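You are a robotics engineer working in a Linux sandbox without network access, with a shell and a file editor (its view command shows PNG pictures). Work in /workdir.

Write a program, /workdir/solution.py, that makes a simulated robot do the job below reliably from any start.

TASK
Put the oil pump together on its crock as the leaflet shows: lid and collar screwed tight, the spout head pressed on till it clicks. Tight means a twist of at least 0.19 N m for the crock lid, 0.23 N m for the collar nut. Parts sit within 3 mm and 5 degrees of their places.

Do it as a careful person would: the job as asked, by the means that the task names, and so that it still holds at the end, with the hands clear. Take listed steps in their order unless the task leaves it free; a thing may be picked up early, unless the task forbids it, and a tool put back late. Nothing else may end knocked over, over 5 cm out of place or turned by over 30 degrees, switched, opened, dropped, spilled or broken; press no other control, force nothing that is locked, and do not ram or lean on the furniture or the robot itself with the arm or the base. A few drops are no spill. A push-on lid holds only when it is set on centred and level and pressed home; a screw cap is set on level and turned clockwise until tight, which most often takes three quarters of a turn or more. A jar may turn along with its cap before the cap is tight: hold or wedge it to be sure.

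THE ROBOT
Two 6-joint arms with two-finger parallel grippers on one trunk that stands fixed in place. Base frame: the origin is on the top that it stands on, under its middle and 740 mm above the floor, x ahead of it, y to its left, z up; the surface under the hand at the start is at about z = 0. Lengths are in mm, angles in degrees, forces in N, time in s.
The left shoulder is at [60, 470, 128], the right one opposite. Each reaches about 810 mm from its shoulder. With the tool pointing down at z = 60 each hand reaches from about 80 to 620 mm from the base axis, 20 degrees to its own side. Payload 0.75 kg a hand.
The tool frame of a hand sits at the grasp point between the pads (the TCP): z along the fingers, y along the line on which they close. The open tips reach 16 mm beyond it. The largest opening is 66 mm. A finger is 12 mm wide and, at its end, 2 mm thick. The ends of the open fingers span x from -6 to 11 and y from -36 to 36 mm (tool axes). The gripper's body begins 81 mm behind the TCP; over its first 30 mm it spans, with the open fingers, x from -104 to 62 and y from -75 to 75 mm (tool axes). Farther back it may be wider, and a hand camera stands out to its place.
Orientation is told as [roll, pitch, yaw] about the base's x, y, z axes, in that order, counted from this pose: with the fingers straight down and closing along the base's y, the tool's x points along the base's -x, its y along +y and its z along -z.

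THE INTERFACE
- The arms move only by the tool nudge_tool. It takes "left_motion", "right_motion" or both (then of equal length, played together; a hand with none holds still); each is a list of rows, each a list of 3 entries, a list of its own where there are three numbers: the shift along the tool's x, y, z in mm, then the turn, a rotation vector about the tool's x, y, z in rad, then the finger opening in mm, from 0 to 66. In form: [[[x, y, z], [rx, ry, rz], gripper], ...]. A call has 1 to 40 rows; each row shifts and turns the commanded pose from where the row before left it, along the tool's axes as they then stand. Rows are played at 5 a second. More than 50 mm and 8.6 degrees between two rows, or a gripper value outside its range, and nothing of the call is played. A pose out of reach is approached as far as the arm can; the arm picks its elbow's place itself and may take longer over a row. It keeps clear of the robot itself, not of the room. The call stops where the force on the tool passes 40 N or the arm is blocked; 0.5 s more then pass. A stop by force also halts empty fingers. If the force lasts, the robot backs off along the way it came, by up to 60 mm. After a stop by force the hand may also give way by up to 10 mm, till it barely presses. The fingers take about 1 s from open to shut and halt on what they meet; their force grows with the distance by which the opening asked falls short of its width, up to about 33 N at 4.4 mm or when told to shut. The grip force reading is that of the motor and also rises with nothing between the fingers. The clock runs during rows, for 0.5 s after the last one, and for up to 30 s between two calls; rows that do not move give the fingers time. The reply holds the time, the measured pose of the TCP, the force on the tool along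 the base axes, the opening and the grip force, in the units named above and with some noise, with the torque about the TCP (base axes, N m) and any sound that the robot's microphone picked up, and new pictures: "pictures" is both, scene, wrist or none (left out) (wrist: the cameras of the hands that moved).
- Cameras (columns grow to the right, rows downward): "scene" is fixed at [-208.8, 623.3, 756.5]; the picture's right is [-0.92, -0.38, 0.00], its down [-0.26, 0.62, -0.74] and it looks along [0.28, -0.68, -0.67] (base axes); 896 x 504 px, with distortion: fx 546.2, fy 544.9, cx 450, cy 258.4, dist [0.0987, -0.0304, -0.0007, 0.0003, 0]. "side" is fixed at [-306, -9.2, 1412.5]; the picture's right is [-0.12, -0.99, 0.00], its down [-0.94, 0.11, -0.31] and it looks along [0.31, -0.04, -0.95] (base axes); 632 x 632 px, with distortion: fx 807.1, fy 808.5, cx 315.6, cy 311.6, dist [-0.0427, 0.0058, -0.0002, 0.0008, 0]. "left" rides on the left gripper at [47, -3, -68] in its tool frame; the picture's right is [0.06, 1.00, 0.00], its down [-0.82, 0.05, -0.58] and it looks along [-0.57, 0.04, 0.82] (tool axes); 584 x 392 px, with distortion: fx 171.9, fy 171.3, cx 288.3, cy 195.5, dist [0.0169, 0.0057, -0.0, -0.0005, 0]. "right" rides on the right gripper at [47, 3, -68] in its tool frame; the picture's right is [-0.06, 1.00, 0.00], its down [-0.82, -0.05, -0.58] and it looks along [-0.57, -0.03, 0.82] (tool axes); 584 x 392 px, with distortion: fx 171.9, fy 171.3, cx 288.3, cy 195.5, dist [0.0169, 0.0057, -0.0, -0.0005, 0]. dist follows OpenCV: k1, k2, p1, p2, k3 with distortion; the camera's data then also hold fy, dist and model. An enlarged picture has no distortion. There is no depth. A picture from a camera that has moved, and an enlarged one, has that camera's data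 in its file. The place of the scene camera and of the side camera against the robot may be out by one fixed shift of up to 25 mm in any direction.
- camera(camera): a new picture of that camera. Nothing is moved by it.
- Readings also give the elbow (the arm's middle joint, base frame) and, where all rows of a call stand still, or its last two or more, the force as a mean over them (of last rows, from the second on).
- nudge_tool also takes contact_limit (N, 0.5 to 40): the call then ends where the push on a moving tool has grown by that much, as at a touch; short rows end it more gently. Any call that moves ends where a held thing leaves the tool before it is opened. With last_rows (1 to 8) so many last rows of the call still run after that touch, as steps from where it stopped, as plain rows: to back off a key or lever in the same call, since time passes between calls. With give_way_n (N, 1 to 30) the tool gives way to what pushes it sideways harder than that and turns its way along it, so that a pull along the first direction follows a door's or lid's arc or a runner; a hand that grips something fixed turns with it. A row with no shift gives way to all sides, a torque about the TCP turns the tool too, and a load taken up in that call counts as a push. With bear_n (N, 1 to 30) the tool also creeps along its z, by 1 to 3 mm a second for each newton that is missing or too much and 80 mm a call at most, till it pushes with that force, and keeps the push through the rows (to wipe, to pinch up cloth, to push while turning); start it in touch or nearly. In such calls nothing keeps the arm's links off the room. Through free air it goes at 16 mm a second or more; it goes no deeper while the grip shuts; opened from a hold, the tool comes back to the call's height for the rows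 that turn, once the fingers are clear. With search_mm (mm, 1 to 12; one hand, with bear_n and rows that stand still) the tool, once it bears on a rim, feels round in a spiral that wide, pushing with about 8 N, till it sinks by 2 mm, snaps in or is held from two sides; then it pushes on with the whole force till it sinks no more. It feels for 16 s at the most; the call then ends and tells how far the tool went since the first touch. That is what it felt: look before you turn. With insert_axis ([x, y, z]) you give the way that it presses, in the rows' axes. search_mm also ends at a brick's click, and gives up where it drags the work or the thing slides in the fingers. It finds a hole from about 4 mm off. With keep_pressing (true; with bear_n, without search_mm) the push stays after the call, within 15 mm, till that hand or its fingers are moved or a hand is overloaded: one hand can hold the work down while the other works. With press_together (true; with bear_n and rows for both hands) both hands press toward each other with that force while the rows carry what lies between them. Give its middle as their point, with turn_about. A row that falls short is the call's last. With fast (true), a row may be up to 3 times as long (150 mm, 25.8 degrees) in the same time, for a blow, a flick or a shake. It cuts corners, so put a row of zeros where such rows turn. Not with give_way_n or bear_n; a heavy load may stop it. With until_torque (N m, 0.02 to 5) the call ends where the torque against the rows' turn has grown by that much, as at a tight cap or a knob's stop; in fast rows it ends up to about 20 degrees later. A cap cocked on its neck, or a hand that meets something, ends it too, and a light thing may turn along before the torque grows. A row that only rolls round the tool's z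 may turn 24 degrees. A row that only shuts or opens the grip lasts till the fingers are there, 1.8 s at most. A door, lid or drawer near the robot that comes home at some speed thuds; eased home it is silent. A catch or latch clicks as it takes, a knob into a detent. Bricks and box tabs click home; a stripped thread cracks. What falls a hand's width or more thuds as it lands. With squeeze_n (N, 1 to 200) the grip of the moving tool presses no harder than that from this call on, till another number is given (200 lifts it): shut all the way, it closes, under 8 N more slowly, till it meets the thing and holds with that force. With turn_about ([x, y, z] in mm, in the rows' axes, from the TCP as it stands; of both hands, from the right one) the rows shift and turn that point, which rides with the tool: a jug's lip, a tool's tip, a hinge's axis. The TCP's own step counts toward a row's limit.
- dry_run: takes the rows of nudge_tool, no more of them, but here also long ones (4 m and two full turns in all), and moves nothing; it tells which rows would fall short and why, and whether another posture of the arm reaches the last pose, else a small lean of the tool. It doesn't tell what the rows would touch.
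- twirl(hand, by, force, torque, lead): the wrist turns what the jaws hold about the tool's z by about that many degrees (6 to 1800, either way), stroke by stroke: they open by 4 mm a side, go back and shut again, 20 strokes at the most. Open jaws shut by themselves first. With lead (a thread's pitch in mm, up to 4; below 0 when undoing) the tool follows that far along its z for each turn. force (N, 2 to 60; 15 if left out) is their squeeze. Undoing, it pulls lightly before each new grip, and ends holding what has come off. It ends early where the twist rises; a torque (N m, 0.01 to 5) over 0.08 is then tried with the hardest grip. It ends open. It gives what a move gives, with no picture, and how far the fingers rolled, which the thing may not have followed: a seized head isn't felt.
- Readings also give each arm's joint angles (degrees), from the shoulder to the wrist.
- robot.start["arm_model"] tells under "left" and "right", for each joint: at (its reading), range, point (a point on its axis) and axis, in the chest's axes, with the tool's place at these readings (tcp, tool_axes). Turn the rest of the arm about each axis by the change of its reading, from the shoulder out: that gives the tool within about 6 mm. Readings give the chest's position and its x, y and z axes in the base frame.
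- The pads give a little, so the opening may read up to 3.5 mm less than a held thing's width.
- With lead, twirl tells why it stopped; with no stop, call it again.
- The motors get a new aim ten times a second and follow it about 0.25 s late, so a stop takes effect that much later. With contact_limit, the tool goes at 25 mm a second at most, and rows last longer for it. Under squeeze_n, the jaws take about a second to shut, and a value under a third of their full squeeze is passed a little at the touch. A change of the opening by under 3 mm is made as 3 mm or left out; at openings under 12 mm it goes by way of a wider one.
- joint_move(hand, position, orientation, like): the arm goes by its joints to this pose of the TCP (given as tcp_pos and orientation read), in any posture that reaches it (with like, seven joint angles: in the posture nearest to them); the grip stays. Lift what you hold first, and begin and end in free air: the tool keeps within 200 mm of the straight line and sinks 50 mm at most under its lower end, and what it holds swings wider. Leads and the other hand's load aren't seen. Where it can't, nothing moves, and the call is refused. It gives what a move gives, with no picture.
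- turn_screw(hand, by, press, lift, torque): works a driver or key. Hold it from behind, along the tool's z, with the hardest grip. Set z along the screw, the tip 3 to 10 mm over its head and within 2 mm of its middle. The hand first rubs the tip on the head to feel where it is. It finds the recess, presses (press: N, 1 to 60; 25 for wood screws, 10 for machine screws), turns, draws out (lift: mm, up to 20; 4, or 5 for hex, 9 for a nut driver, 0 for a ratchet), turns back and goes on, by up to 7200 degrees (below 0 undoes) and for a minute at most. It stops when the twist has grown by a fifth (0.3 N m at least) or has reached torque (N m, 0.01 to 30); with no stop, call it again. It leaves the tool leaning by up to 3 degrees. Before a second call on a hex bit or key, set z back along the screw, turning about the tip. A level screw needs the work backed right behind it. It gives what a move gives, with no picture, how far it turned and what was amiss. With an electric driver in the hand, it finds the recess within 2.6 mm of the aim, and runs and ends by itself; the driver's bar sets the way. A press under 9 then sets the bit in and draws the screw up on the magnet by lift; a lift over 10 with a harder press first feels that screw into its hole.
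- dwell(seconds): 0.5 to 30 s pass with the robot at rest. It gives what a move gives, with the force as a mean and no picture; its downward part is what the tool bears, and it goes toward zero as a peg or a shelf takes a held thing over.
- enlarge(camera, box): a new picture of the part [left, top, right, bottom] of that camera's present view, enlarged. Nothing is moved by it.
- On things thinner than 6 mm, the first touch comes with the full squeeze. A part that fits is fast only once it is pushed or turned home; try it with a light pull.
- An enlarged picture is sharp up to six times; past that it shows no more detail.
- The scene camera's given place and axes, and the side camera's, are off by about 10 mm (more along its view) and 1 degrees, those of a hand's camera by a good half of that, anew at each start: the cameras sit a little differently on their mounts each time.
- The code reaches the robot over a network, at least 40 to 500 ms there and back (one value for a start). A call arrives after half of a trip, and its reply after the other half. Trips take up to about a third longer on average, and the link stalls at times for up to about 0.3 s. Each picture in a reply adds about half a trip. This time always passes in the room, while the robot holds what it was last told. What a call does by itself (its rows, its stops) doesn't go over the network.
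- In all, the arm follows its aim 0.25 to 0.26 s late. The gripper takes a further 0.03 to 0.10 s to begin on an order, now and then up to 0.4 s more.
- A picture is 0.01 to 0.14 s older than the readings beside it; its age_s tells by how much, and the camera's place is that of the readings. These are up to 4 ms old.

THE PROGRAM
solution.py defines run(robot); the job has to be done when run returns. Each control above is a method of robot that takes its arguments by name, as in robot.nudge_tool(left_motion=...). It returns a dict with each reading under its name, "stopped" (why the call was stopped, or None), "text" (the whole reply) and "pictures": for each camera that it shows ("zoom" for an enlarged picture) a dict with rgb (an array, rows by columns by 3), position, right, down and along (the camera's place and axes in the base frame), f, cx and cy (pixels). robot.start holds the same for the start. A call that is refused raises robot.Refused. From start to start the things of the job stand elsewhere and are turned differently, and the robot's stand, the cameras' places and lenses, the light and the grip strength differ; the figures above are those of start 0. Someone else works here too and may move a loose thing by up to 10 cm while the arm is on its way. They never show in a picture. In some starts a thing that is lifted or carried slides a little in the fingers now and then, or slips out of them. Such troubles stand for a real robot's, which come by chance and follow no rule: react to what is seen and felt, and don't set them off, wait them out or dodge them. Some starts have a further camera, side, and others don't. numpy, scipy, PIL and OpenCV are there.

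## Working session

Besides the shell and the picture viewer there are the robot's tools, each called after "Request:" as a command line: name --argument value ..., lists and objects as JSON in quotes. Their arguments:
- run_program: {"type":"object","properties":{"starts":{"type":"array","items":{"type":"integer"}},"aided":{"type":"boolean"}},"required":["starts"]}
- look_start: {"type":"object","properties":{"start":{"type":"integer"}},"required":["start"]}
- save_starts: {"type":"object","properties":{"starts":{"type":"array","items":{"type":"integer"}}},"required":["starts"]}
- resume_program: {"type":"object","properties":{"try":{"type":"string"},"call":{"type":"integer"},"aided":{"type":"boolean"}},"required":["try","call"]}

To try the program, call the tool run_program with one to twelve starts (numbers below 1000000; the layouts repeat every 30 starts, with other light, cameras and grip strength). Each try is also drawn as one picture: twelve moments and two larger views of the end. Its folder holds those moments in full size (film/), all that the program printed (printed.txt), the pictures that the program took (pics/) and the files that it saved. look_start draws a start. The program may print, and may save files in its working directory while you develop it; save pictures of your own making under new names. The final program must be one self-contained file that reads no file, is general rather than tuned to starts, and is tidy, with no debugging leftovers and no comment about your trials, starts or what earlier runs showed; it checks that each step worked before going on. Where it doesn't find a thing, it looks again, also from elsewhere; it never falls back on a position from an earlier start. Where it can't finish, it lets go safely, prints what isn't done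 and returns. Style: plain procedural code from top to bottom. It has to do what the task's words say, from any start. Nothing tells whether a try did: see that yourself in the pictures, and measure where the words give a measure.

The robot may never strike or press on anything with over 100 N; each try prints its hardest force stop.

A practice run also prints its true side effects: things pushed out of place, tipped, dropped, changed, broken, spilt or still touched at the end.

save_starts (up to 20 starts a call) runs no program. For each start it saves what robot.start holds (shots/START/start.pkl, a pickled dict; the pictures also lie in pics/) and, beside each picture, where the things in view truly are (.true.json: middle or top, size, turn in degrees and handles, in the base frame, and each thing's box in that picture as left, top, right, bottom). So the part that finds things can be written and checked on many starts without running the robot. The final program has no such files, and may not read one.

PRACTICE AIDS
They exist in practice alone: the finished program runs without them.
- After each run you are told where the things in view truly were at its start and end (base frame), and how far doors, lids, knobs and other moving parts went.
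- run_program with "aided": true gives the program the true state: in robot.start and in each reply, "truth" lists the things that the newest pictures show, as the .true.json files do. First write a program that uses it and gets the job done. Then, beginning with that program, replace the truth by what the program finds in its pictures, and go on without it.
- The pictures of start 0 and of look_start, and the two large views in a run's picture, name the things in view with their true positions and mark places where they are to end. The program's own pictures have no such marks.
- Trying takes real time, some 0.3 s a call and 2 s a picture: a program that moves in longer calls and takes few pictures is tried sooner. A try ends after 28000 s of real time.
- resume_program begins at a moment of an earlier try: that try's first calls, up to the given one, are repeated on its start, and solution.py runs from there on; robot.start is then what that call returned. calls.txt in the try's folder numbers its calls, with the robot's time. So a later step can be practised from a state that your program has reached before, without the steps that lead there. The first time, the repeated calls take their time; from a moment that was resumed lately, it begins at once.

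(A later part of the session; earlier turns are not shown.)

```bash
cd /workdir && ls && wc -l src/*.py && cat src/a_geo.py src/b_view.py src/c_shapes.py
```

```text
__pycache__
b2.py
b3.py
b4.py
bore.py
build.py
cal6.pkl
camfit.py
camfit1.pkl
camfit3.pkl
dev.py
e1.py
e2.py
e3.py
ed.py
ex.py
fing.pkl
fitlab.py
full.py
kinfit.py
lib.py
meas.py
mont.py
off.py
pics
pics.py
pl.py
raw.py
res.py
runs
sh.py
sheet.py
shots
sim1.py
solution.py
src
src_bak1
src_bak2
src_bak3
src_bak4
start0
t.py
t10.py
t11.py
t12.py
t13.py
t14.py
t15.py
t16.py
t17.py
t18.py
t19.py
t2.py
t20.py
t21.py
t22.py
t3.py
t4.py
t5.py
t6.py
t7.py
t8.py
t9.py
tab.py
v
  158 src/a_geo.py
  301 src/b_view.py
  119 src/c_shapes.py
   77 src/d_calib.py
  161 src/d_find.py
  198 src/e_move.py
  124 src/f_look.py
  174 src/g_plan.py
   85 src/h_job.py
  123 src/i_stack.py
  241 src/j_build.py
 1761 total
import re

import cv2
import numpy as np
from scipy.spatial.transform import Rotation

UP = np.array([0.0, 0.0, 1.0])
SIDE = {"left": 1, "right": -1}
OTHER = {"left": "right", "right": "left"}


class Mishap(Exception):
    """A step that did not work."""


# ---------------------------------------------------------------- geometry

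def unit(v):
    return np.asarray(v, float) / (np.linalg.norm(v, axis=-1, keepdims=True) + 1e-12)


def angle(a, b):
    return np.degrees(np.arccos(np.clip(unit(a) @ unit(b), -1, 1)))


def heading(degrees):
    return np.array([np.cos(np.radians(degrees)), np.sin(np.radians(degrees)), 0.0])


def bearing(v):
    return np.degrees(np.arctan2(v[1], v[0]))


def wrap(degrees):
    return (degrees + 180) % 360 - 180


def frame(position=(0, 0, 0), rotation=None):
    pose = np.eye(4)
    pose[:3, 3] = position
    if rotation is not None:
        pose[:3, :3] = rotation
    return pose


def turn(vector):
    """The rotation matrix of a rotation vector in degrees."""
    return cv2.Rodrigues(np.radians(np.asarray(vector, float)))[0]


def turn_of(rotation):
    return np.degrees(Rotation.from_matrix(rotation).as_rotvec())


def turn_onto(a, b):
    """The shortest rotation that takes direction a to direction b."""
    return turn(unit(np.cross(a, b)) * angle(a, b))


def step(six):
    """A pose from a rotation vector and a shift."""
    return frame(six[3:6], turn(six[:3]))


def step_of(pose):
    return np.r_[turn_of(pose[:3, :3]), pose[:3, 3]]


def inverse(pose):
    return frame(-pose[:3, :3].T @ pose[:3, 3], pose[:3, :3].T)


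def carry(pose, points):
    return np.asarray(points, float) @ pose[:3, :3].T + pose[:3, 3]


def shifted(pose, shift):
    return frame(shift) @ pose


def pointing(z, x):
    """Axes with the given z, and with x as near to the given one as can be."""
    z = unit(z)
    y = unit(np.cross(z, x))
    return np.c_[np.cross(y, z), y, z]


def tool_down(position, yaw, lean=0.0):
    """A tool pose with the fingers down, turned by yaw; lean tips them toward the camera's side."""
    return frame(position, turn([0, 0, yaw]) @ turn([0, 180 + lean, 0]))


# ---------------------------------------------------------------- arm kinematics

def make_arm(start, hand):
    """The state of one arm: its geometry, its calibration and what it was last told."""
    model = start["arm_model"][hand]
    points = np.array(model["point"], float)
    upper, fore = points[3] - points[1], points[5] - points[3]
    picture = start["pictures"][hand]
    arm = {"name": hand, "side": SIDE[hand], "grip": 66.0, "load": None, "cast": np.zeros(3, np.float32),
           "shoulder": points[1] + start["chest position"],
           "links": np.linalg.norm([upper, fore, model["tcp"] - points[5]], axis=1),
           "crook": angle(upper, UP) * np.sign(upper[:2] @ fore[:2]) - model["at"][1],
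           "limits": np.array(model["range"], float)[[0, 1, 3, 4, 5, 6]],
           "lag": np.zeros(6), "offsets": np.zeros(6), "mount_error": np.zeros(6), "bias": np.zeros(3)}
    arm["lens"] = {"focal": picture["f"], "centre": np.array([picture["cx"], picture["cy"]]), "dist": None,
                   "size": np.array(picture["rgb"].shape[1::-1])}
    note_readings(arm, start)
    camera = camera_pose(picture)
    arm["mount"] = frame([47.2, -2.85 * SIDE[hand], -68.1], arm["read"][:3, :3].T @ camera[:3, :3])
    arm["bias"] = arm["read"][:3, 3] - (camera @ inverse(arm["mount"]))[:3, 3]
    note_readings(arm, start)
    return arm


def note_readings(arm, reply):
    hand = arm["name"]
    rotation = Rotation.from_euler("xyz", reply[hand + "_orientation"], degrees=True).as_matrix()
    arm["read"] = frame(reply[hand + "_tcp_pos"] - arm["bias"], rotation @ turn([0, 180, 0]))
    arm["joints"] = joints_for(arm, arm["read"], np.array(reply[hand + "_joint angles"])[[0, 1, 3, 4, 5, 6]])
    arm["width"] = reply[hand + "_gripper_width"]
    arm["force"] = np.array(reply[hand + "_force"], float)


def arm_points(arm, joints):
    """The elbow, the wrist and the tool's pose at these joint angles."""
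    mirror = -arm["side"]
    upper, fore, hand = arm["links"]
    base = turn([0, 0, mirror * joints[0]])
    forearm = base @ turn([0, joints[1] + joints[2], 0])
    elbow = arm["shoulder"] + upper * (base @ turn([0, joints[1] + arm["crook"], 0]))[:, 2]
    wrist = elbow + fore * forearm[:, 2]
    tool = forearm @ turn([0, 0, mirror * joints[3]]) @ turn([0, joints[4], 0]) @ turn([0, 0, mirror * joints[5]])
    return elbow, wrist, frame(wrist + hand * tool[:, 2], tool)


def joints_for(arm, pose, near=None):
    """The joint angles for a tool pose, with the wrist bent down unless near says otherwise."""
    mirror = -arm["side"]
    upper, fore, hand = arm["links"]
    wrist = pose[:3, 3] - hand * pose[:3, 2] - arm["shoulder"]
    reach = np.linalg.norm(wrist)
    corner = np.degrees(np.arccos(np.clip([(upper ** 2 + reach ** 2 - fore ** 2) / (2 * upper * reach),
                                           (reach ** 2 - upper ** 2 - fore ** 2) / (2 * upper * fore)], -1, 1)))
    lift = angle(wrist, UP) - corner[0] - arm["crook"]
    bend = corner[1] + arm["crook"]
    rest = (turn([0, 0, bearing(wrist)]) @ turn([0, lift + bend, 0])).T @ pose[:3, :3]
    joints = np.array([mirror * bearing(wrist), lift, bend, mirror * bearing(rest[:, 2]), angle(rest[:, 2], UP),
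                       mirror * bearing([-rest[2, 0], rest[2, 1]])])
    if near is not None and abs(wrap(joints[3] - near[3])) > 90:
        joints[3:] = wrap(joints[3] + 180), -joints[4], wrap(joints[5] + 180)
    return joints


def true_tool(arm, joints=None):
    """Where the tool truly is at these readings of the joints."""
    return arm_points(arm, (arm["joints"] if joints is None else joints) + arm["offsets"])[2]


# ---------------------------------------------------------------- pictures

def camera_pose(picture):
    return frame(picture["position"], pointing(picture["along"], picture["right"]))


def make_view(picture, arm=None):
    """A picture with its lens and, from a hand's camera, the arm's state when it was taken."""
    view = {"rgb": picture["rgb"], "given": camera_pose(picture), "maps": {},
            "focal": np.array([picture["f"], picture.get("fy", picture["f"])], float),
            "centre": np.array([picture["cx"], picture["cy"]], float), "dist": picture.get("dist"),
            "arm": arm, "width": None, "slack": np.zeros(6)}
    if arm is not None:
        view["joints"] = joints_for(arm, view["given"] @ inverse(arm["mount"]), arm["joints"])
        view["width"] = arm["width"]
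    return view


def camera_on_tool(arm):
    return arm["mount"] @ step(arm["mount_error"])


def eye_pose(view):
    """The calibrated pose of a view's camera."""
    if view["arm"] is None:
        return view["given"] @ step(view["slack"])
    return true_tool(view["arm"], view["joints"] + view["slack"]) @ camera_on_tool(view["arm"])


def project(view, points):
    """The pixels of points that are given in the camera's frame."""
    xy = points[..., :2] / np.maximum(points[..., 2:], 1.0)
    if view["dist"] is not None:
        k1, k2, p1, p2, k3 = view["dist"]
        x, y = xy[..., 0], xy[..., 1]
        r2 = np.minimum(x * x + y * y, 2.0 if view["arm"] is None else 5.0)
        xy = xy * (1 + r2 * (k1 + r2 * (k2 + r2 * k3)))[..., None] + np.stack(
            [2 * p1 * x * y + p2 * (r2 + 2 * x * x), p1 * (r2 + 2 * y * y) + 2 * p2 * x * y], -1)
    return xy * view["focal"] + view["centre"]


def blurred(image, blur):
    return cv2.GaussianBlur(image, (0, 0), blur) if blur else image


def ramp(values, low, high):
    return np.clip((values - low) / (high - low), 0, 1).astype(np.float32)


def free_map(view):
    """1 where the picture shows the room, 0 where the hand's own fingers are."""
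    free = np.ones(view["rgb"].shape[:2], np.uint8)
    if view["width"] is not None:
        tool = inverse(camera_on_tool(view["arm"]))
        for sign in (-1, 1):
            corners = (FINGER + [0, view["width"] / 2, 0]) * [1, sign, 1]
            pixels = project(dict(view, dist=None), carry(tool, corners))
            cv2.fillConvexPoly(free, cv2.convexHull(np.clip(pixels, -9000, 9000).astype(np.int32)), 0)
    return cv2.erode(free, np.ones((7, 7)), borderValue=0).astype(np.float32)


def log_map(view):
    return np.log(np.arange(15, 271, dtype=np.float32))[view["rgb"]]


def colour_map(view, kind):
    """How much each pixel looks like the given kind of surface, from 0 to 1."""
    red, green, blue = cv2.split(blurred(log_map(view), 0.8) - view["arm"]["cast"])
    if kind == "green":
        return ramp(green - red, -0.15, 0.3) * ramp(green - blue, -0.05, 0.1)
    if kind == "blue":
        return ramp(blue - red, -0.25, 0.45) * ramp(blue - green, -0.15, 0.05)
    if kind == "red":
        return ramp(red - green, 0.35, 0.7)
    if kind == "grey":
        return ramp(np.abs(red - blue) + np.abs(2 * green - red - blue), 0.32, 0.08)
    return (np.float32(5.6) - np.maximum(np.maximum(red, green), blue)) / 2


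def grain_map(view):
    """The direction and the strength of the edge at each pixel, as the three entries of a tensor."""
    dx, dy = (cv2.Sobel(blurred(log_map(view), 0.8), -1, *order) / 8 for order in ((1, 0), (0, 1)))
    tensor = np.stack([dx * dx, dx * dy, dy * dy], -1).sum(2)
    return tensor * (free_map(view) / (tensor[..., 0] + tensor[..., 2] + 0.05 ** 2))[..., None]


def sample(view, kind, pixels, blur=0.0):
    """A map of a picture at these pixels, zero outside it; the last map of each kind is kept, in 16 bits."""
    if view["maps"].get(kind, [None])[0] != blur:
        maker = {"free": free_map, "log": log_map, "grain": grain_map}.get(kind)
        view["maps"][kind] = blur, np.int16(4096 * blurred(maker(view) if maker else colour_map(view, kind), blur))
    image, count = view["maps"][kind][1], pixels.size // 2
    grid = np.pad(np.float32(np.clip(pixels, -9, 9999)).reshape(-1, 2), ((0, 256 - count % 256), (0, 0)))
    values = cv2.remap(image, grid.reshape(-1, 256, 2), None, cv2.INTER_LINEAR).reshape(len(grid), -1)
    return values[:count].reshape(pixels.shape[:-1] + image.shape[2:]) / np.float32(4096)


# ---------------------------------------------------------------- outlines of the things

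def lathe(profile, faint=()):
    """A solid of revolution from its section (radius, height); the circles in faint show no edge."""
    profile = np.array(profile, float)
    inside = np.zeros((int(profile[:, 1].max() * 4) + 9, int(profile[:, 0].max() * 4) + 5), np.uint8)
    cv2.fillPoly(inside, [np.round((profile + [0, 1]) * 64).astype(np.int32)], 1, shift=4)
    inside = cv2.erode(inside, np.ones((3, 3), np.uint8), borderType=cv2.BORDER_REPLICATE) > 0
    drums = [(max(r0, r1), z0, z1) for (r0, z0), (r1, z1) in zip(profile, profile[1:]) if z1 > z0]
    return {"kind": "lathe", "profile": profile, "faint": faint, "inside": inside, "drums": drums, "cue": "log",
            "bounds": profile.max(0), "size": float(np.hypot(2 * profile[:, 0].max(), profile[:, 1].max()))}


def hidden_by(shape, points, eye):
    """Which points lie behind or in a solid of revolution; all in the solid's frame."""
    way = unit(eye - points)
    nearest = np.maximum(-((points - [0, 0, shape["profile"][:, 1].max() / 2]) * way).sum(1) - shape["size"] / 2, 0)
    distance = nearest[:, None] + np.r_[np.arange(0.8, 6, 0.8), np.arange(6, shape["size"], 2.0)]
    ray = points[:, None] + way[:, None] * distance[..., None]
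    rows, columns = shape["inside"].shape
    row = np.clip((ray[..., 2] * 4 + 4.5).astype(int), 0, rows - 1)
    column = np.clip((np.hypot(ray[..., 0], ray[..., 1]) * 4 + 0.5).astype(int), 0, columns - 1)
    return shape["inside"][row, column].any(1)


def lathe_outline(shape, eye, gap):
    """The circles and the flanks of a solid of revolution that can be seen from the eye."""
    profile, points, tangents = shape["profile"], [], []
    for index, (radius, height) in enumerate(profile):
        if radius > 0 and index not in shape["faint"]:
            around = np.linspace(0, 2 * np.pi, max(16, int(2 * np.pi * radius / gap)), endpoint=False)
            points.append(np.c_[radius * np.cos(around), radius * np.sin(around), height + 0 * around])
            tangents.append(np.c_[-np.sin(around), np.cos(around), 0 * around])
    for (r0, z0), (r1, z1) in zip(profile[:-1], profile[1:]):
        if z1 - z0 < 2:
            continue
        cosine = (r0 + (r1 - r0) / (z1 - z0) * (eye[2] - z0)) / (np.hypot(eye[0], eye[1]) + 1e-6)
        if abs(cosine) < 1:
            count = max(1, int((z1 - z0) / gap * np.hypot(*unit(eye - [0, 0, z0])[:2])))
            for sign in (-1, 1):
                out = heading(bearing(eye) + sign * np.degrees(np.arccos(cosine)))
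                along = (r1 - r0) * out + (z1 - z0) * UP
                points.append(r0 * out + z0 * UP + np.outer((np.arange(count) + 0.5) / count, along))
                tangents.append(np.tile(unit(along), (count, 1)))
    points, tangents = np.vstack(points), np.vstack(tangents)
    seen = ~hidden_by(shape, points, eye)
    return points[seen], tangents[seen]


def board_outline(shape, eye, gap):
    """A board's outline against the table, counterclockwise; its edges are rounded."""
    points, tangents = [], []
    for index in range(4):
        out, along = heading(90 * index), heading(90 * index + 90)
        half, length = shape["half"][index % 2] - BOARD_ROUNDING, shape["half"][1 - index % 2] - 6
        height = BOARD_ROUNDING if eye @ out > half else BOARD_TOP - BOARD_ROUNDING
        middle = half * out + height * UP
        middle = middle + BOARD_ROUNDING * unit(np.cross(along, eye - middle))
        steps = np.arange(-length, length, 2 * gap)
        points.append(middle + np.outer(steps, along))
        tangents.append(np.tile(along, (len(steps), 1)))
    return np.vstack(points), np.vstack(tangents)


def along_lines(lines, gap):
    """Points and directions along straight lines, each given by its two ends."""
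    counts = [max(1, int(np.linalg.norm(end - begin) / gap)) for begin, end in lines]
    return (np.vstack([begin + np.outer((np.arange(n) + 0.5) / n, end - begin) for (begin, end), n in zip(lines, counts)]),
            np.vstack([np.tile(unit(end - begin), (n, 1)) for (begin, end), n in zip(lines, counts)]))


def finger_outline(shape, gap):
    """The edges of both fingers that the hand's camera sees against the room, counterclockwise."""
    corners = FINGER + [0, shape["width"] / 2, 0]
    chain = np.array([0.6 * corners[2] + 0.4 * corners[6], corners[2], corners[0], corners[1],
                      0.6 * corners[1] + 0.4 * corners[5]])
    mirrored = chain[::-1] * [1, -1, 1]
    return along_lines(list(zip(chain[:-1], chain[1:])) + list(zip(mirrored[:-1], mirrored[1:])), gap)


def leaflet_outline(shape, gap):
    """The foot of the leaflet's face and the lower part of its sides."""
    left, right = np.array([[0, shape["half"], 0], [0, -shape["half"], 0.0]])
    return along_lines([(left + 0.4 * shape["rise"], left), (left, right), (right, right + 0.4 * shape["rise"])], gap)


def ball_outline(shape, eye, gap):
    """The rim of a disc that faces the eye."""
    radius, height = shape["disc"]
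    axes = pointing(eye - height * UP, [1, 0.1, 0])
    rim = np.array([heading(degrees) for degrees in range(0, 360, 12)])
    return height * UP + radius * rim @ axes.T, np.cross(UP, rim) @ axes.T


def tube_outline(shape, eye, gap):
    """The flanks of the spout's tube."""
    lines = []
    for begin, end in zip(shape["tube"][:-1], shape["tube"][1:]):
        aside = shape["bore"] * unit(np.cross(end - begin, eye - begin))
        lines += [(begin + aside, end + aside), (end - aside, begin - aside)]
    points, tangents = along_lines(lines, gap)
    seen = ~hidden_by(shape, points, eye)
    return points[seen], tangents[seen]


def outline(shape, eye, gap):
    """Points on a thing's visible edges and the edges' directions, in the thing's frame."""
    if shape["kind"] == "board":
        return board_outline(shape, eye, gap)
    if shape["kind"] == "fingers":
        return finger_outline(shape, gap)
    if shape["kind"] == "leaflet":
        return leaflet_outline(shape, gap)
    if shape["kind"] == "ball":
        return ball_outline(shape, eye, gap)
    parts = [lathe_outline(shape, eye, gap)] + ([tube_outline(shape, eye, gap)] if "tube" in shape else [])
    return np.vstack([part[0] for part in parts]), np.vstack([part[1] for part in parts])


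# ---------------------------------------------------------------- fitting outlines to pictures

def edge_profiles(view, shape, seen_at, reach, hiders=()):
    """The edge strength across a thing's outline, as far as reach (mm) to either side of it.

    The hiders are shapes that may be in front of it, with their poses in its frame."""
    eye = inverse(seen_at)[:3, 3]
    pixel = np.linalg.norm(eye) / view["focal"][0]
    points, tangents = outline(shape, eye, max(1.0, 4 * pixel, reach / 3))
    local = carry(seen_at, points)
    pixels = project(view, local)
    keep = (local[:, 2] > 15) & (sample(view, "free", pixels) > 0.99)
    for other, other_at in hiders:
        keep[keep] = ~hidden_by(other, carry(inverse(other_at), points[keep]), carry(inverse(other_at), eye))
    if keep.sum() < 6:
        return None
    points, tangents, local, pixels = points[keep], tangents[keep], local[keep], pixels[keep]
    motion = np.stack([project(view, local + 0.1 * axis) - pixels for axis in seen_at[:3, :3].T], 1) * 10
    along = unit(np.einsum("nk,nkj->nj", tangents, motion))
    across = np.c_[-along[:, 1], along[:, 0]]
    pull = np.einsum("nkj,nj->nk", motion, across)
    scale = np.median(np.linalg.norm(pull, axis=1))
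    spacing = max(0.5, max(reach * scale, 3.0) / 12)
    offsets = np.arange(-25, 26) * spacing
    blur = 0.8 * 2 ** np.round(np.log2(max(spacing, 1.0)))
    lines = pixels[:, None] + across[:, None] * offsets[:, None]
    values = sum(sample(view, shape["cue"], lines + shift * along[:, None], blur) for shift in (-1.7, 0, 1.7)) / 3
    change = values[:, 2:] - values[:, :-2]
    strength = np.linalg.norm(change, axis=2) if change.ndim == 3 else np.maximum(-0.3 * change, 0)
    strength *= sample(view, "free", lines)[:, 1:-1] > 0.99
    before, peak, after = strength[:, :-2], strength[:, 1:-1], strength[:, 2:]
    is_peak = (peak > before) & (peak >= after) & (before > 0) & (after > 0)
    places = offsets[2:-2] + spacing * 0.5 * (before - after) / np.minimum(before - 2 * peak + after, -1e-9) * is_peak
    return {"jacobian": np.c_[np.radians(np.cross(points, pull)), pull], "places": places, "pixels": pixels,
            "worth": is_peak * peak ** 2 / (peak ** 2 + 0.035 ** 2), "spread": max(reach * scale, 1.2),
            "noise": max(0.5, 0.15 * scale, 0.2 * reach * scale), "points": points, "across": across}


def nearest_edges(edges, moved, spread):
    """For each outline point, the place and the weight of the edge that suits it best."""
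    weights = edges["worth"] * np.exp(-0.5 * ((edges["places"] - moved[:, None]) / spread) ** 2)
    rows, best = np.arange(len(moved)), weights.argmax(1)
    return edges["places"][rows, best], weights[rows, best]


def fit_edges(pairs, place, deviations, reaches, values=None):
    """Finds the values with which the things' outlines lie on the pictures' edges.

    pairs lists (view, shape, hiders), and place(values) gives each shape's pose in its view's
    camera. The values are drawn toward zero by their standard deviations. Returns the values
    and, for each pair, the share of the outline that found an edge and the count of its points."""
    deviations = np.asarray(deviations, float)
    values = np.zeros(len(deviations)) if values is None else values.copy()
    for reach in reaches:
        poses = place(values)
        back = [inverse(pose) for pose in poses]
        slopes = np.zeros((len(pairs), 6, len(values)))
        for index in range(len(values)):
            moved = np.array(back) @ np.array(place(values + 1e-3 * (np.arange(len(values)) == index)))
            slopes[:, :3, index] = np.degrees(moved[:, [2, 0, 1], [1, 2, 0]]) * 1e3
            slopes[:, 3:, index] = moved[:, :3, 3] * 1e3
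        found = [edge_profiles(view, shape, pose, reach * shape.get("closeness", 1), hiders)
                 for (view, shape, hiders), pose in zip(pairs, poses)]
        change, support = np.zeros(len(values)), np.zeros((len(pairs), 2))
        for narrowing in (1.0, 0.85, 0.7, 0.6, 0.5, 0.5):
            matrix, vector = np.diag(deviations ** -2), -values / deviations ** 2
            for index, (edges, slope) in enumerate(zip(found, slopes)):
                if edges is not None:
                    jacobian = edges["jacobian"]
                    places, weights = nearest_edges(edges, jacobian @ (slope @ change), edges["spread"] * narrowing)
                    support[index] = weights.mean(), len(weights)
                    weighted = jacobian.T * weights / edges["noise"] ** 2
                    matrix += slope.T @ (weighted @ jacobian) @ slope
                    vector += slope.T @ (weighted @ places)
            change = np.linalg.solve(matrix, vector)
        values += change
    place(values)
    return values, support


def share_found(support):
    """The share of all outline points of a fit that found an edge."""
    return support[:, 0] @ support[:, 1] / (support[:, 1].sum() + 5)


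# ---------------------------------------------------------------- the things and the gripper

BOARD_TOP, BOARD_ROUNDING = 8.0, 1.5
FINGER = np.array([[8.5, 0, 16], [-1.4, 0, 16], [8.5, 1.56, 16], [-1.4, 1.56, 16],
                   [22.7, 0, -55], [-14, 0, -55], [22.7, 33.1, -55], [-14, 33.1, -55]])
SHAPES = {
    "blue": {"kind": "board", "half": (130, 100), "cue": "blue", "colour": (-0.25, 0.01, 0.24), "holders": []},
    "green": {"kind": "board", "half": (120, 90), "cue": "green", "colour": (-0.15, 0.18, -0.03),
              "holders": [(-50, -40, 16.5, 20), (65, 45, 16.5, 18), (-50, 45, 11, 11.5), (65, -40, 20.5, 30)]},
    "leaflet": {"kind": "leaflet", "half": 210, "rise": np.array([134.0, 0, 265]), "depth": 193, "cue": "log",
                "bounds": (60, 0)},
    "crock": lathe([(0, 0), (54, 0), (54, 3), (58, 5), (58, 82), (55.2, 89.2), (45.8, 92.8), (46.2, 106), (44.2, 108),
                    (40, 108), (39, 89.5), (50, 80), (50, 10), (0, 10)], (1, 2, 11, 12)),
    "lid": lathe([(47, 0), (51, 0), (51.3, 14.4), (50.9, 17.5), (27.2, 18), (26.9, 33), (20.5, 32.5), (20.6, 44.9),
                  (19.6, 46), (17.4, 46), (17.7, 36), (17, 12), (47, 12)], (0, 11, 12)),
    "collar": lathe([(21, 0), (25.2, 0), (25.2, 22.5), (8.2, 22.5), (6.6, 20.7), (6.6, 18.7), (21, 18)], (6,)),
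    "barrel": lathe([(0, 0), (12.6, 0), (15.6, 4), (15.6, 112.5), (20, 112.5), (20, 120), (13.7, 120), (12.4, 116),
                     (12.4, 10), (0, 10)], (8,)),
    "rod": lathe([(0, 0), (12, 0), (12, 14), (6, 14), (6, 92), (4.5, 95), (0, 95)], (1,)),
    "spring": lathe([(9.9, 1), (11.5, 1), (11.5, 51), (9.9, 51)], (0,)),
    "ball": dict(lathe([(0, 0), (6.4, 2.6), (9, 9), (6.4, 15.4), (0, 18)]), kind="ball", cue="grey", disc=(6.5, 12)),
    "spout": dict(lathe([(0, 0), (17.7, 0), (17.7, 13.8), (22, 20), (22, 29), (18, 33), (0, 33)]),
                  tube=np.array([[22, 0, 24], [69.7, 0, 24], [79.4, 0, 9.2]]), bore=4.3),
}
# At rest, the ball's rim mirrors the table and only the grey disc inside it stands out; in the fingers its rim shows.
SHAPES["held ball"] = dict(SHAPES["ball"], cue="log", disc=(9, 9))

# The parts in the leaflet's order: the height at which each ends up, what it goes into or over, and how far it must
# have gone past the top of that before it is let go.
STEPS = {"lid": (94, "crock", 3.5), "barrel": (28, "lid", 8), "ball": (31, "barrel", -9), "spring": (52, "barrel", 7),
         "rod": (104, "barrel", 7), "collar": (131, "rod", 56), "spout": (185, "rod", 5)}
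TWIST, PITCH = {"lid": 0.19, "collar": 0.23}, {"lid": 4, "collar": 3}
SQUEEZE = {"lid": 200, "barrel": 22, "ball": 12, "spring": 20, "rod": 25, "collar": 200, "spout": 200}
ON_BLUE, ON_GREEN = ("spout", "lid", "collar"), ("barrel", "rod", "spring", "ball")
INSIDE = ("ball", "spring")
SPOUT_YAW = 179
HOVER = 7

# The ways in which a thing may rest: its roll, its pitch, the height of its middle and the yaws worth trying.
ALL_ROUND = range(0, 360, 10)
RESTS = {
    "leaflet": [(0, 0, 0, range(-30, 31, 2))],
    "crock": [(0, 0, 54, [0])],
    "lid": [(0, 0, 23, [0])],
    "lid on the crock": [(0, 0, 117, [0])],
    "collar": [(0, 0, 11, [0]), (0, 90, 25, range(0, 180, 10))],
    "ball": [(0, 0, 9, [0])],
    "barrel": [(0, 0, 60, [0]), (0, 88, 15, ALL_ROUND)],
    "rod": [(0, 0, 47.5, [0]), (0, 94, 9, ALL_ROUND)],
    "spring": [(0, 0, 25.5, [0]), (0, 90, 11.5, range(0, 180, 10))],
    "spout": [(0, 0, 16.5, ALL_ROUND), (80, 0, 20, ALL_ROUND), (-80, 0, 20, ALL_ROUND)],
}


def middle_of(name):
    return frame(SHAPES[name]["bounds"][1] / 2 * UP)


def centre_of(name, pose):
    return (pose @ middle_of(name))[:3, 3]


def top_of(name, pose):
    return carry(pose, SHAPES[name]["bounds"][1] * UP)


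def is_lying(pose):
    return pose[2, 2] < 0.8


def end_for_end(name):
    return middle_of(name) @ step([180, 0, 0, 0, 0, 0]) @ inverse(middle_of(name))


def around(name, pose, margin=0):
    """Points that enclose a thing with a margin."""
    radius, height = SHAPES[name]["bounds"]
    ring = np.array([(radius + margin) * heading(degrees) for degrees in range(0, 360, 30)])
    return carry(pose, np.vstack([ring + z * UP for z in np.linspace(0, height, 5)] + [SHAPES[name].get("tube", ring)]))


def off_drum(points, radius, bottom, top):
    """The distance of points from an upright cylinder; below zero inside it."""
    out = np.hypot(points[..., 0], points[..., 1]) - radius
    over = np.maximum(points[..., 2] - top, bottom - points[..., 2])
    return np.hypot(np.maximum(out, 0), np.maximum(over, 0)) + np.minimum(np.maximum(out, over), 0)


def off_line(points, begin, end):
    share = np.clip((points - begin) @ (end - begin) / np.sum((end - begin) ** 2), 0, 1)
    return np.linalg.norm(points - begin - share[..., None] * (end - begin), axis=-1)


def off_thing(points, name, pose):
    """The distance of points from a thing."""
    shape, local = SHAPES[name], carry(inverse(pose), points)
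    x, y, z = np.moveaxis(local, -1, 0)
    if shape["kind"] == "board":
        gaps = [np.maximum(np.maximum(abs(x) - shape["half"][0], abs(y) - shape["half"][1]), z - BOARD_TOP)]
        gaps += [off_drum(local - [hx, hy, 0], radius, 0, top) for hx, hy, radius, top in shape["holders"]]
    elif shape["kind"] == "leaflet":
        front = local @ unit(np.cross(shape["rise"], [0, 1, 0]))
        gaps = [np.max([front, abs(y) - shape["half"], x - shape["depth"], z - shape["rise"][2]], 0)]
    else:
        gaps = [off_drum(local, *drum) for drum in shape["drums"]]
    if "tube" in shape:
        gaps += [off_line(local, *ends) - shape["bore"] for ends in zip(shape["tube"], shape["tube"][1:])]
    return np.min(gaps, 0)


def off_robot(points, spread=0):
    """The distance of points from the camera mast and the arms' bases, these made wider by spread."""
    gaps = [off_drum(points, 50, 0, 60), off_line(points, np.zeros(3), np.array([-330.0, 0, 1200])) - 30]
    for side in (-1, 1):
        local = points - [60, 470 * side, 0]
        gaps += [off_drum(local, 100 + spread, 0, 42 + spread), off_drum(local, 52 + spread, 0, 120 + spread)]
    return np.min(gaps, 0)
```

```bash
cd /workdir && cat src/d_calib.py src/d_find.py
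```

```text
# ---------------------------------------------------------------- calibration

BOARD_OF = {"left": "blue", "right": "green"}


def views_of(views, hand):
    return [view for view in views if view["arm"]["name"] == hand]


def rough_board(views, name):
    """The place on the table where a board's colour fills its rectangle best."""
    xs, ys = np.arange(-200, 600, 5.0), np.arange(-650, 650, 5.0)
    colour = table_map(views, name, xs, ys, BOARD_TOP).real
    colour = (colour / (np.percentile(colour, 98) + 0.01) - 0.4).astype(np.float32)
    patch = np.stack(np.broadcast_arrays(np.arange(-165, 166, 5)[None], np.arange(-165, 166, 5)[:, None], 0), -1)
    best = (-np.inf, None)
    for yaw in range(-90, 90, 3):
        inside = (np.abs((patch @ turn([0, 0, yaw]))[..., :2]) < SHAPES[name]["half"]).all(-1)
        _, score, _, (column, row) = cv2.minMaxLoc(cv2.filter2D(colour, -1, np.float32(inside / inside.sum())))
        if score > best[0]:
            best = (score, frame([xs[column], ys[row], 0], turn([0, 0, yaw])))
    return best[1]


def finger_view(views):
    """The fingers against a plain ground: the brighter end of what each pixel showed in these views."""
    rgb = np.sort([view["rgb"] for view in views], axis=0)[int(0.7 * len(views))]
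    shape = {"kind": "fingers", "cue": "dark", "width": np.mean([view["width"] for view in views])}
    return dict(views[0], rgb=rgb, maps={}, width=None), shape


def calibrate(world, views):
    """Finds each arm's joint offsets, its camera's seat and the boards from the survey's pictures."""
    arms = list(world["arms"].values())
    for arm in arms:
        arm["offsets"] = np.zeros(6)
    fingers = [finger_view(views_of(views, arm["name"])) for arm in arms]
    for arm, (view, shape) in zip(arms, fingers):
        def place_camera(values):
            arm["mount_error"] = values
            return [inverse(camera_on_tool(arm))]
        fit_edges([(view, shape, ())], place_camera, [0.4] * 3 + [5] * 3, [12, 8, 5, 3, 2, 1, 0.5])
    for view in views:
        view["maps"] = {}
    boards = {name: rough_board(views_of(views, hand), name) for hand, name in BOARD_OF.items()}

    def place(values):
        for arm, part in zip(arms, values[6:30].reshape(2, 12)):
            arm["offsets"], arm["mount_error"] = part[:6], part[6:]
        for (name, pose), (yaw, x, y) in zip(boards.items(), values[:6].reshape(2, 3)):
            world["things"][name] = pose @ step([0, 0, yaw, x, y, 0])
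        for view, slack in zip(views, values[30:].reshape(-1, 6)):
            view["slack"] = slack
        eyes = [inverse(eye_pose(view)) for view in views]
        return [eye @ world["things"][name] for eye in eyes for name in boards] + [inverse(camera_on_tool(arm)) for arm in arms]

    pairs = [(view, SHAPES[name], ()) for view in views for name in boards]
    pairs += [(view, dict(shape, closeness=0.1), ()) for view, shape in fingers]
    deviations = np.r_[[5, 30, 30] * 2, [0.5, 0.7, 0.7, 2.5, 1.5, 2.5, 0.5, 0.5, 0.5, 5, 5, 5] * 2]
    values = np.r_[np.zeros(6), np.ravel([(np.zeros(6), arm["mount_error"]) for arm in arms])]
    values, _ = fit_edges(pairs, place, deviations, [35, 28, 20, 12, 8, 5, 3, 2], values)
    deviations = np.r_[deviations, [0.1, 0.1, 0.1, 0.2, 0.2, 0.2] * len(views)]
    _, support = fit_edges(pairs, place, deviations, [2, 1.5, 1, 0.7], np.r_[values, np.zeros(6 * len(views))])
    if share_found(support[:-2]) < 0.35:
        raise Mishap("the boards are not seen well enough to calibrate the arms")


def balance_colours(world, views):
    """Finds the colour cast of each hand's camera from the board on its side."""
    for hand, name in BOARD_OF.items():
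        spots = carry(world["things"][name], [(x, y, BOARD_TOP) for x in range(-90, 91, 30) for y in range(-60, 61, 30)])
        colour = np.median(mean_over(views_of(views, hand), "log", spots), 0)
        world["arms"][hand]["cast"] = np.float32(colour - colour.mean() - SHAPES[name]["colour"])
    for view in views:
        view["maps"] = {}


# ---------------------------------------------------------------- finding things

CELL, STOREY = 2.0, 5.0


def refit(views, parts, about, deviations, reaches, hiders=()):
    """Fits things, given as (name, pose), to these views as one body; gives its move and the share of edges found.

    The deviations are those of a turn and a shift of the frame about."""
    pairs, seen_at = [], []
    for view in views:
        eye = inverse(eye_pose(view))
        for name, pose in parts:
            others = [(SHAPES[other], inverse(pose) @ at) for other, at in [*parts, *hiders] if other != name]
            pairs.append((view, SHAPES[name], others))
            seen_at.append((eye @ about, inverse(about) @ pose))
    values, support = fit_edges(pairs, lambda values: [eye @ step(values) @ pose for eye, pose in seen_at], deviations, reaches)
    return about @ step(values) @ inverse(about), share_found(support)


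def mean_over(views, kind, points):
    """The mean of a layer at these points of the room, over the views that show them."""
    total, count = 0, 0
    for view in views:
        local = carry(inverse(eye_pose(view)), points)
        pixels = project(view, local)
        seen = sample(view, "free", pixels) * (local[..., 2] > 20)
        if kind == "grain":
            uu, uv, vv = np.moveaxis(sample(view, kind, pixels, 1.3), -1, 0)
            du, dv = (np.gradient(pixels[..., k], axis=1) + 1j * np.gradient(pixels[..., k], axis=0) for k in (0, 1))
            size = uu * abs(du) ** 2 + 2 * uv * (du * dv.conj()).real + vv * abs(dv) ** 2
            values = (uu * du * du + 2 * uv * du * dv + vv * dv * dv) / (size + 1e-6) * (uu + vv)
        else:
            values = sample(view, kind, pixels)
        total, count = total + seen.T * values.T, count + seen.T
    return (total / (count + (0.7 if kind == "grain" else 0.01))).T


def table_map(views, kind, xs, ys, height):
    """A map from above at this height. In that of the grain, an edge is a complex number of twice its angle."""
    return mean_over(views, kind, np.stack(np.broadcast_arrays(xs[None], ys[:, None], height), -1)).astype(np.complex64)


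def pattern(name, pose):
    """What a thing shows from above, as points with weights: its edges, and its colour against the ground around it."""
    shape = SHAPES[name]
    local, tangents = outline(shape, carry(inverse(pose), pose[:3, 3] + 400 * UP), shape["bounds"][0] / 5)
    points, tangents = carry(pose, local), tangents @ pose[:3, :3].T
    turns = -(tangents[:, 0] - 1j * tangents[:, 1]) ** 2
    if shape["kind"] == "leaflet":
        outward = np.cross(tangents, np.cross(pose[:3, :3] @ shape["rise"], pose[:3, 1]))
        inner, outer = points - 10 * unit(outward), points + 10 * unit(outward)
    else:
        ways = np.array([heading(degrees) for degrees in range(0, 360, 20)])
        corners = points[(points @ ways.T).argmax(0)] + 7 * ways
        outer = np.vstack([corners + share * (np.roll(corners, 1, 0) - corners) for share in (0, 0.33, 0.67)])
        axis = np.where(np.hypot(local[:, :1], local[:, 1:2]) < shape["bounds"][0] + 1, local * UP, local * [1, 0, 1])
        inner = carry(pose, 0.6 * local + 0.4 * axis)[::3]
    colour = "red" if name == "spout" else "grey"
    return [("grain", points, turns / abs(turns).sum()), (colour, inner, np.full(len(inner), 0.4 / len(inner))),
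            (colour, outer, np.full(len(outer), -0.4 / len(outer)))]


def off_others(world, points, name):
    """The distance of points from the robot and from all things but the boards and the named one with what is on it."""
    own = world["stack"] if name in world["stack"] else [name]
    return np.min([off_robot(points)] + [off_thing(points, other, pose) for other, pose in world["things"].items()
                                         if other not in own and SHAPES[other]["kind"] != "board"], 0)


def candidates(world, views, name, rest, near, reach, maps):
    """The two poses of one way of resting, within reach of a place on the table, that suit the views best."""
    roll, pitch, height, yaws = rest
    poses = [frame((ground + height) * UP, turn([0, 0, yaw]) @ turn([roll, pitch, 0])) @ inverse(middle_of(name))
             for yaw in yaws for ground in ([0] if name in ("leaflet", "crock") else [0, BOARD_TOP])]
    border, size = int((250 if name == "leaflet" else 100) / CELL), int(2 * reach / CELL)
    xs, ys = (near[k] - reach + CELL * np.arange(-border, size + border) for k in (0, 1))
    scores = np.zeros((len(poses), size, size), np.float32)
    for pose, score in zip(poses, scores):
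        for kind, points, weights in pattern(name, pose):
            for (x, y, z), weight in zip(np.round(points / [CELL, CELL, STOREY]).astype(int), weights.astype(np.complex64)):
                if (kind, z, border) not in maps:
                    maps[kind, z, border] = table_map(views, kind, xs, ys, z * STOREY)
                score += (weight * maps[kind, z, border][border + y:, border + x:][:size, :size]).real
    places = np.stack(np.broadcast_arrays(xs[None, border:-border], ys[border:-border, None], 0), -1)
    best = scores.max(0) - (off_others(world, places + height * UP, name) < 5) - remoteness(places, near)
    for _ in range(2):
        column, line = cv2.minMaxLoc(best)[3]
        cv2.circle(best, (column, line), 9, -9, -1)
        yield shifted(poses[scores[:, line, column].argmax()], places[line, column])


def remoteness(points, near):
    """What counts against a find that lies far from where the thing was looked for."""
    return np.maximum(np.linalg.norm((points - near)[..., :2], axis=-1) - 150, 0) / 1000


def ground_under(world, point):
    """The height of what a thing stands on at this place."""
    on_board = min(off_thing(np.r_[point[:2], 0], name, world["things"][name]) for name in BOARD_OF.values()) < 4.5
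    return BOARD_TOP if on_board else 0.0


def sunk(world, name, pose):
    """How far a thing reaches into the table or a board; below zero if it floats."""
    points = carry(pose, [radius * heading(degrees) + height * UP
                          for radius, height in SHAPES[name]["profile"] for degrees in range(0, 360, 20)])
    return -np.min([points[:, 2]] + [off_thing(points, board, world["things"][board]) for board in BOARD_OF.values()])


def fit_coil(world, view, pose):
    """Fits a lying spring by the close-set glints of its turns, as its flanks only mirror the table.

    The picture is laid on a plane a little above its axis, since the side nearer the camera looms larger."""
    near, steps, radius = centre_of("spring", pose), np.arange(-60, 60.1, 0.5), SHAPES["spring"]["bounds"][0]
    height = ground_under(world, near) + radius + 5
    grid = np.stack(np.broadcast_arrays(near[0] + steps[None], near[1] + steps[:, None], height), -1)
    coil = mean_over([view], "log", grid)[..., 2].astype(np.float32)
    for operation, size in ((cv2.MORPH_TOPHAT, 7), (cv2.MORPH_CLOSE, 11), (cv2.MORPH_OPEN, 15)):
        coil = cv2.morphologyEx(coil, operation, cv2.getStructuringElement(cv2.MORPH_ELLIPSE, (size, size)))
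    coil = ramp(coil, 0.1, 0.3)
    weights = 1e-9 + coil * (np.linalg.norm(grid - grid.reshape(-1, 3)[blurred(coil, 20).argmax()], axis=-1) < 42)
    centre = np.average(grid.reshape(-1, 3), 0, weights.ravel())
    axis = np.linalg.eigh(np.cov(grid.reshape(-1, 3).T, aweights=weights.ravel()))[1][:, -1]
    yaw = bearing(axis) + 180 * (axis @ pose[:3, 2] < 0)
    beyond = (np.abs(((grid - centre) @ turn([0, 0, yaw]))[..., :2]) - [26, 8]).max(-1)
    stations = np.linspace(-19, 19, 11)
    grounds = np.array([ground_under(world, centre + station * heading(yaw)) for station in stations])
    level, slope = min(((grounds - slope * stations).max() + abs(slope), slope) for slope in np.linspace(-0.3, 0.3, 13))
    pose = frame(np.r_[centre[:2], level + radius], pointing(heading(yaw) + slope * UP, UP))
    return 0.12 + coil[beyond < 0].mean() - coil[abs(beyond - 5) < 5].mean(), pose @ inverse(middle_of("spring"))


def fit_resting(world, views, name, pose, reaches):
    """Fits a thing that rests somewhere; gives a score and its pose. One that can only be level is held to the ground."""
    if name == "leaflet":
        deviations = [0.01, 0.01, 3, 8, 8, 1]
    elif name == "spring" and is_lying(pose):
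        deviations, centre = [0.01, 0.01, 4, 5, 5, 0.1], centre_of(name, pose)
        centre[2] = ground_under(world, centre) + SHAPES[name]["bounds"][0]
        pose = frame(centre, pointing(pose[:3, 2] * [1, 1, 0], UP)) @ inverse(middle_of(name))
    elif name in ("lid", "collar", "spout") or is_lying(pose):
        deviations = [4, 4, 4, 5, 5, 2]
    else:
        deviations = [0.01, 0.01, 0.01, 5, 5, 0.1]
        pose = frame(np.r_[pose[:2, 3], 0 if name == "crock" else ground_under(world, pose[:3, 3])])
    change, support = refit(views, [(name, pose)], frame(centre_of(name, pose)), deviations, reaches)
    pose = change @ pose
    contrast = sum(mean_over(views, kind, points) @ weights for kind, points, weights in pattern(name, pose)[1:])
    return support + contrast, pose


def search(world, views, name, near, reach, maps):
    """The poses that a thing may have within reach of a place on the table, the likeliest first."""
    rests = RESTS["lid on the crock" if name == "lid" and name in world["stack"] else name]
    found = [fit_resting(world, views, name, pose, [8, 6, 6, 4, 4, 3, 2, 1.5])
             for rest in rests for pose in candidates(world, views, name, rest, near, reach, maps)]
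    found.sort(key=lambda entry: remoteness(entry[1][:3, 3], near) - entry[0])
    return [pose for _, pose in found]
```

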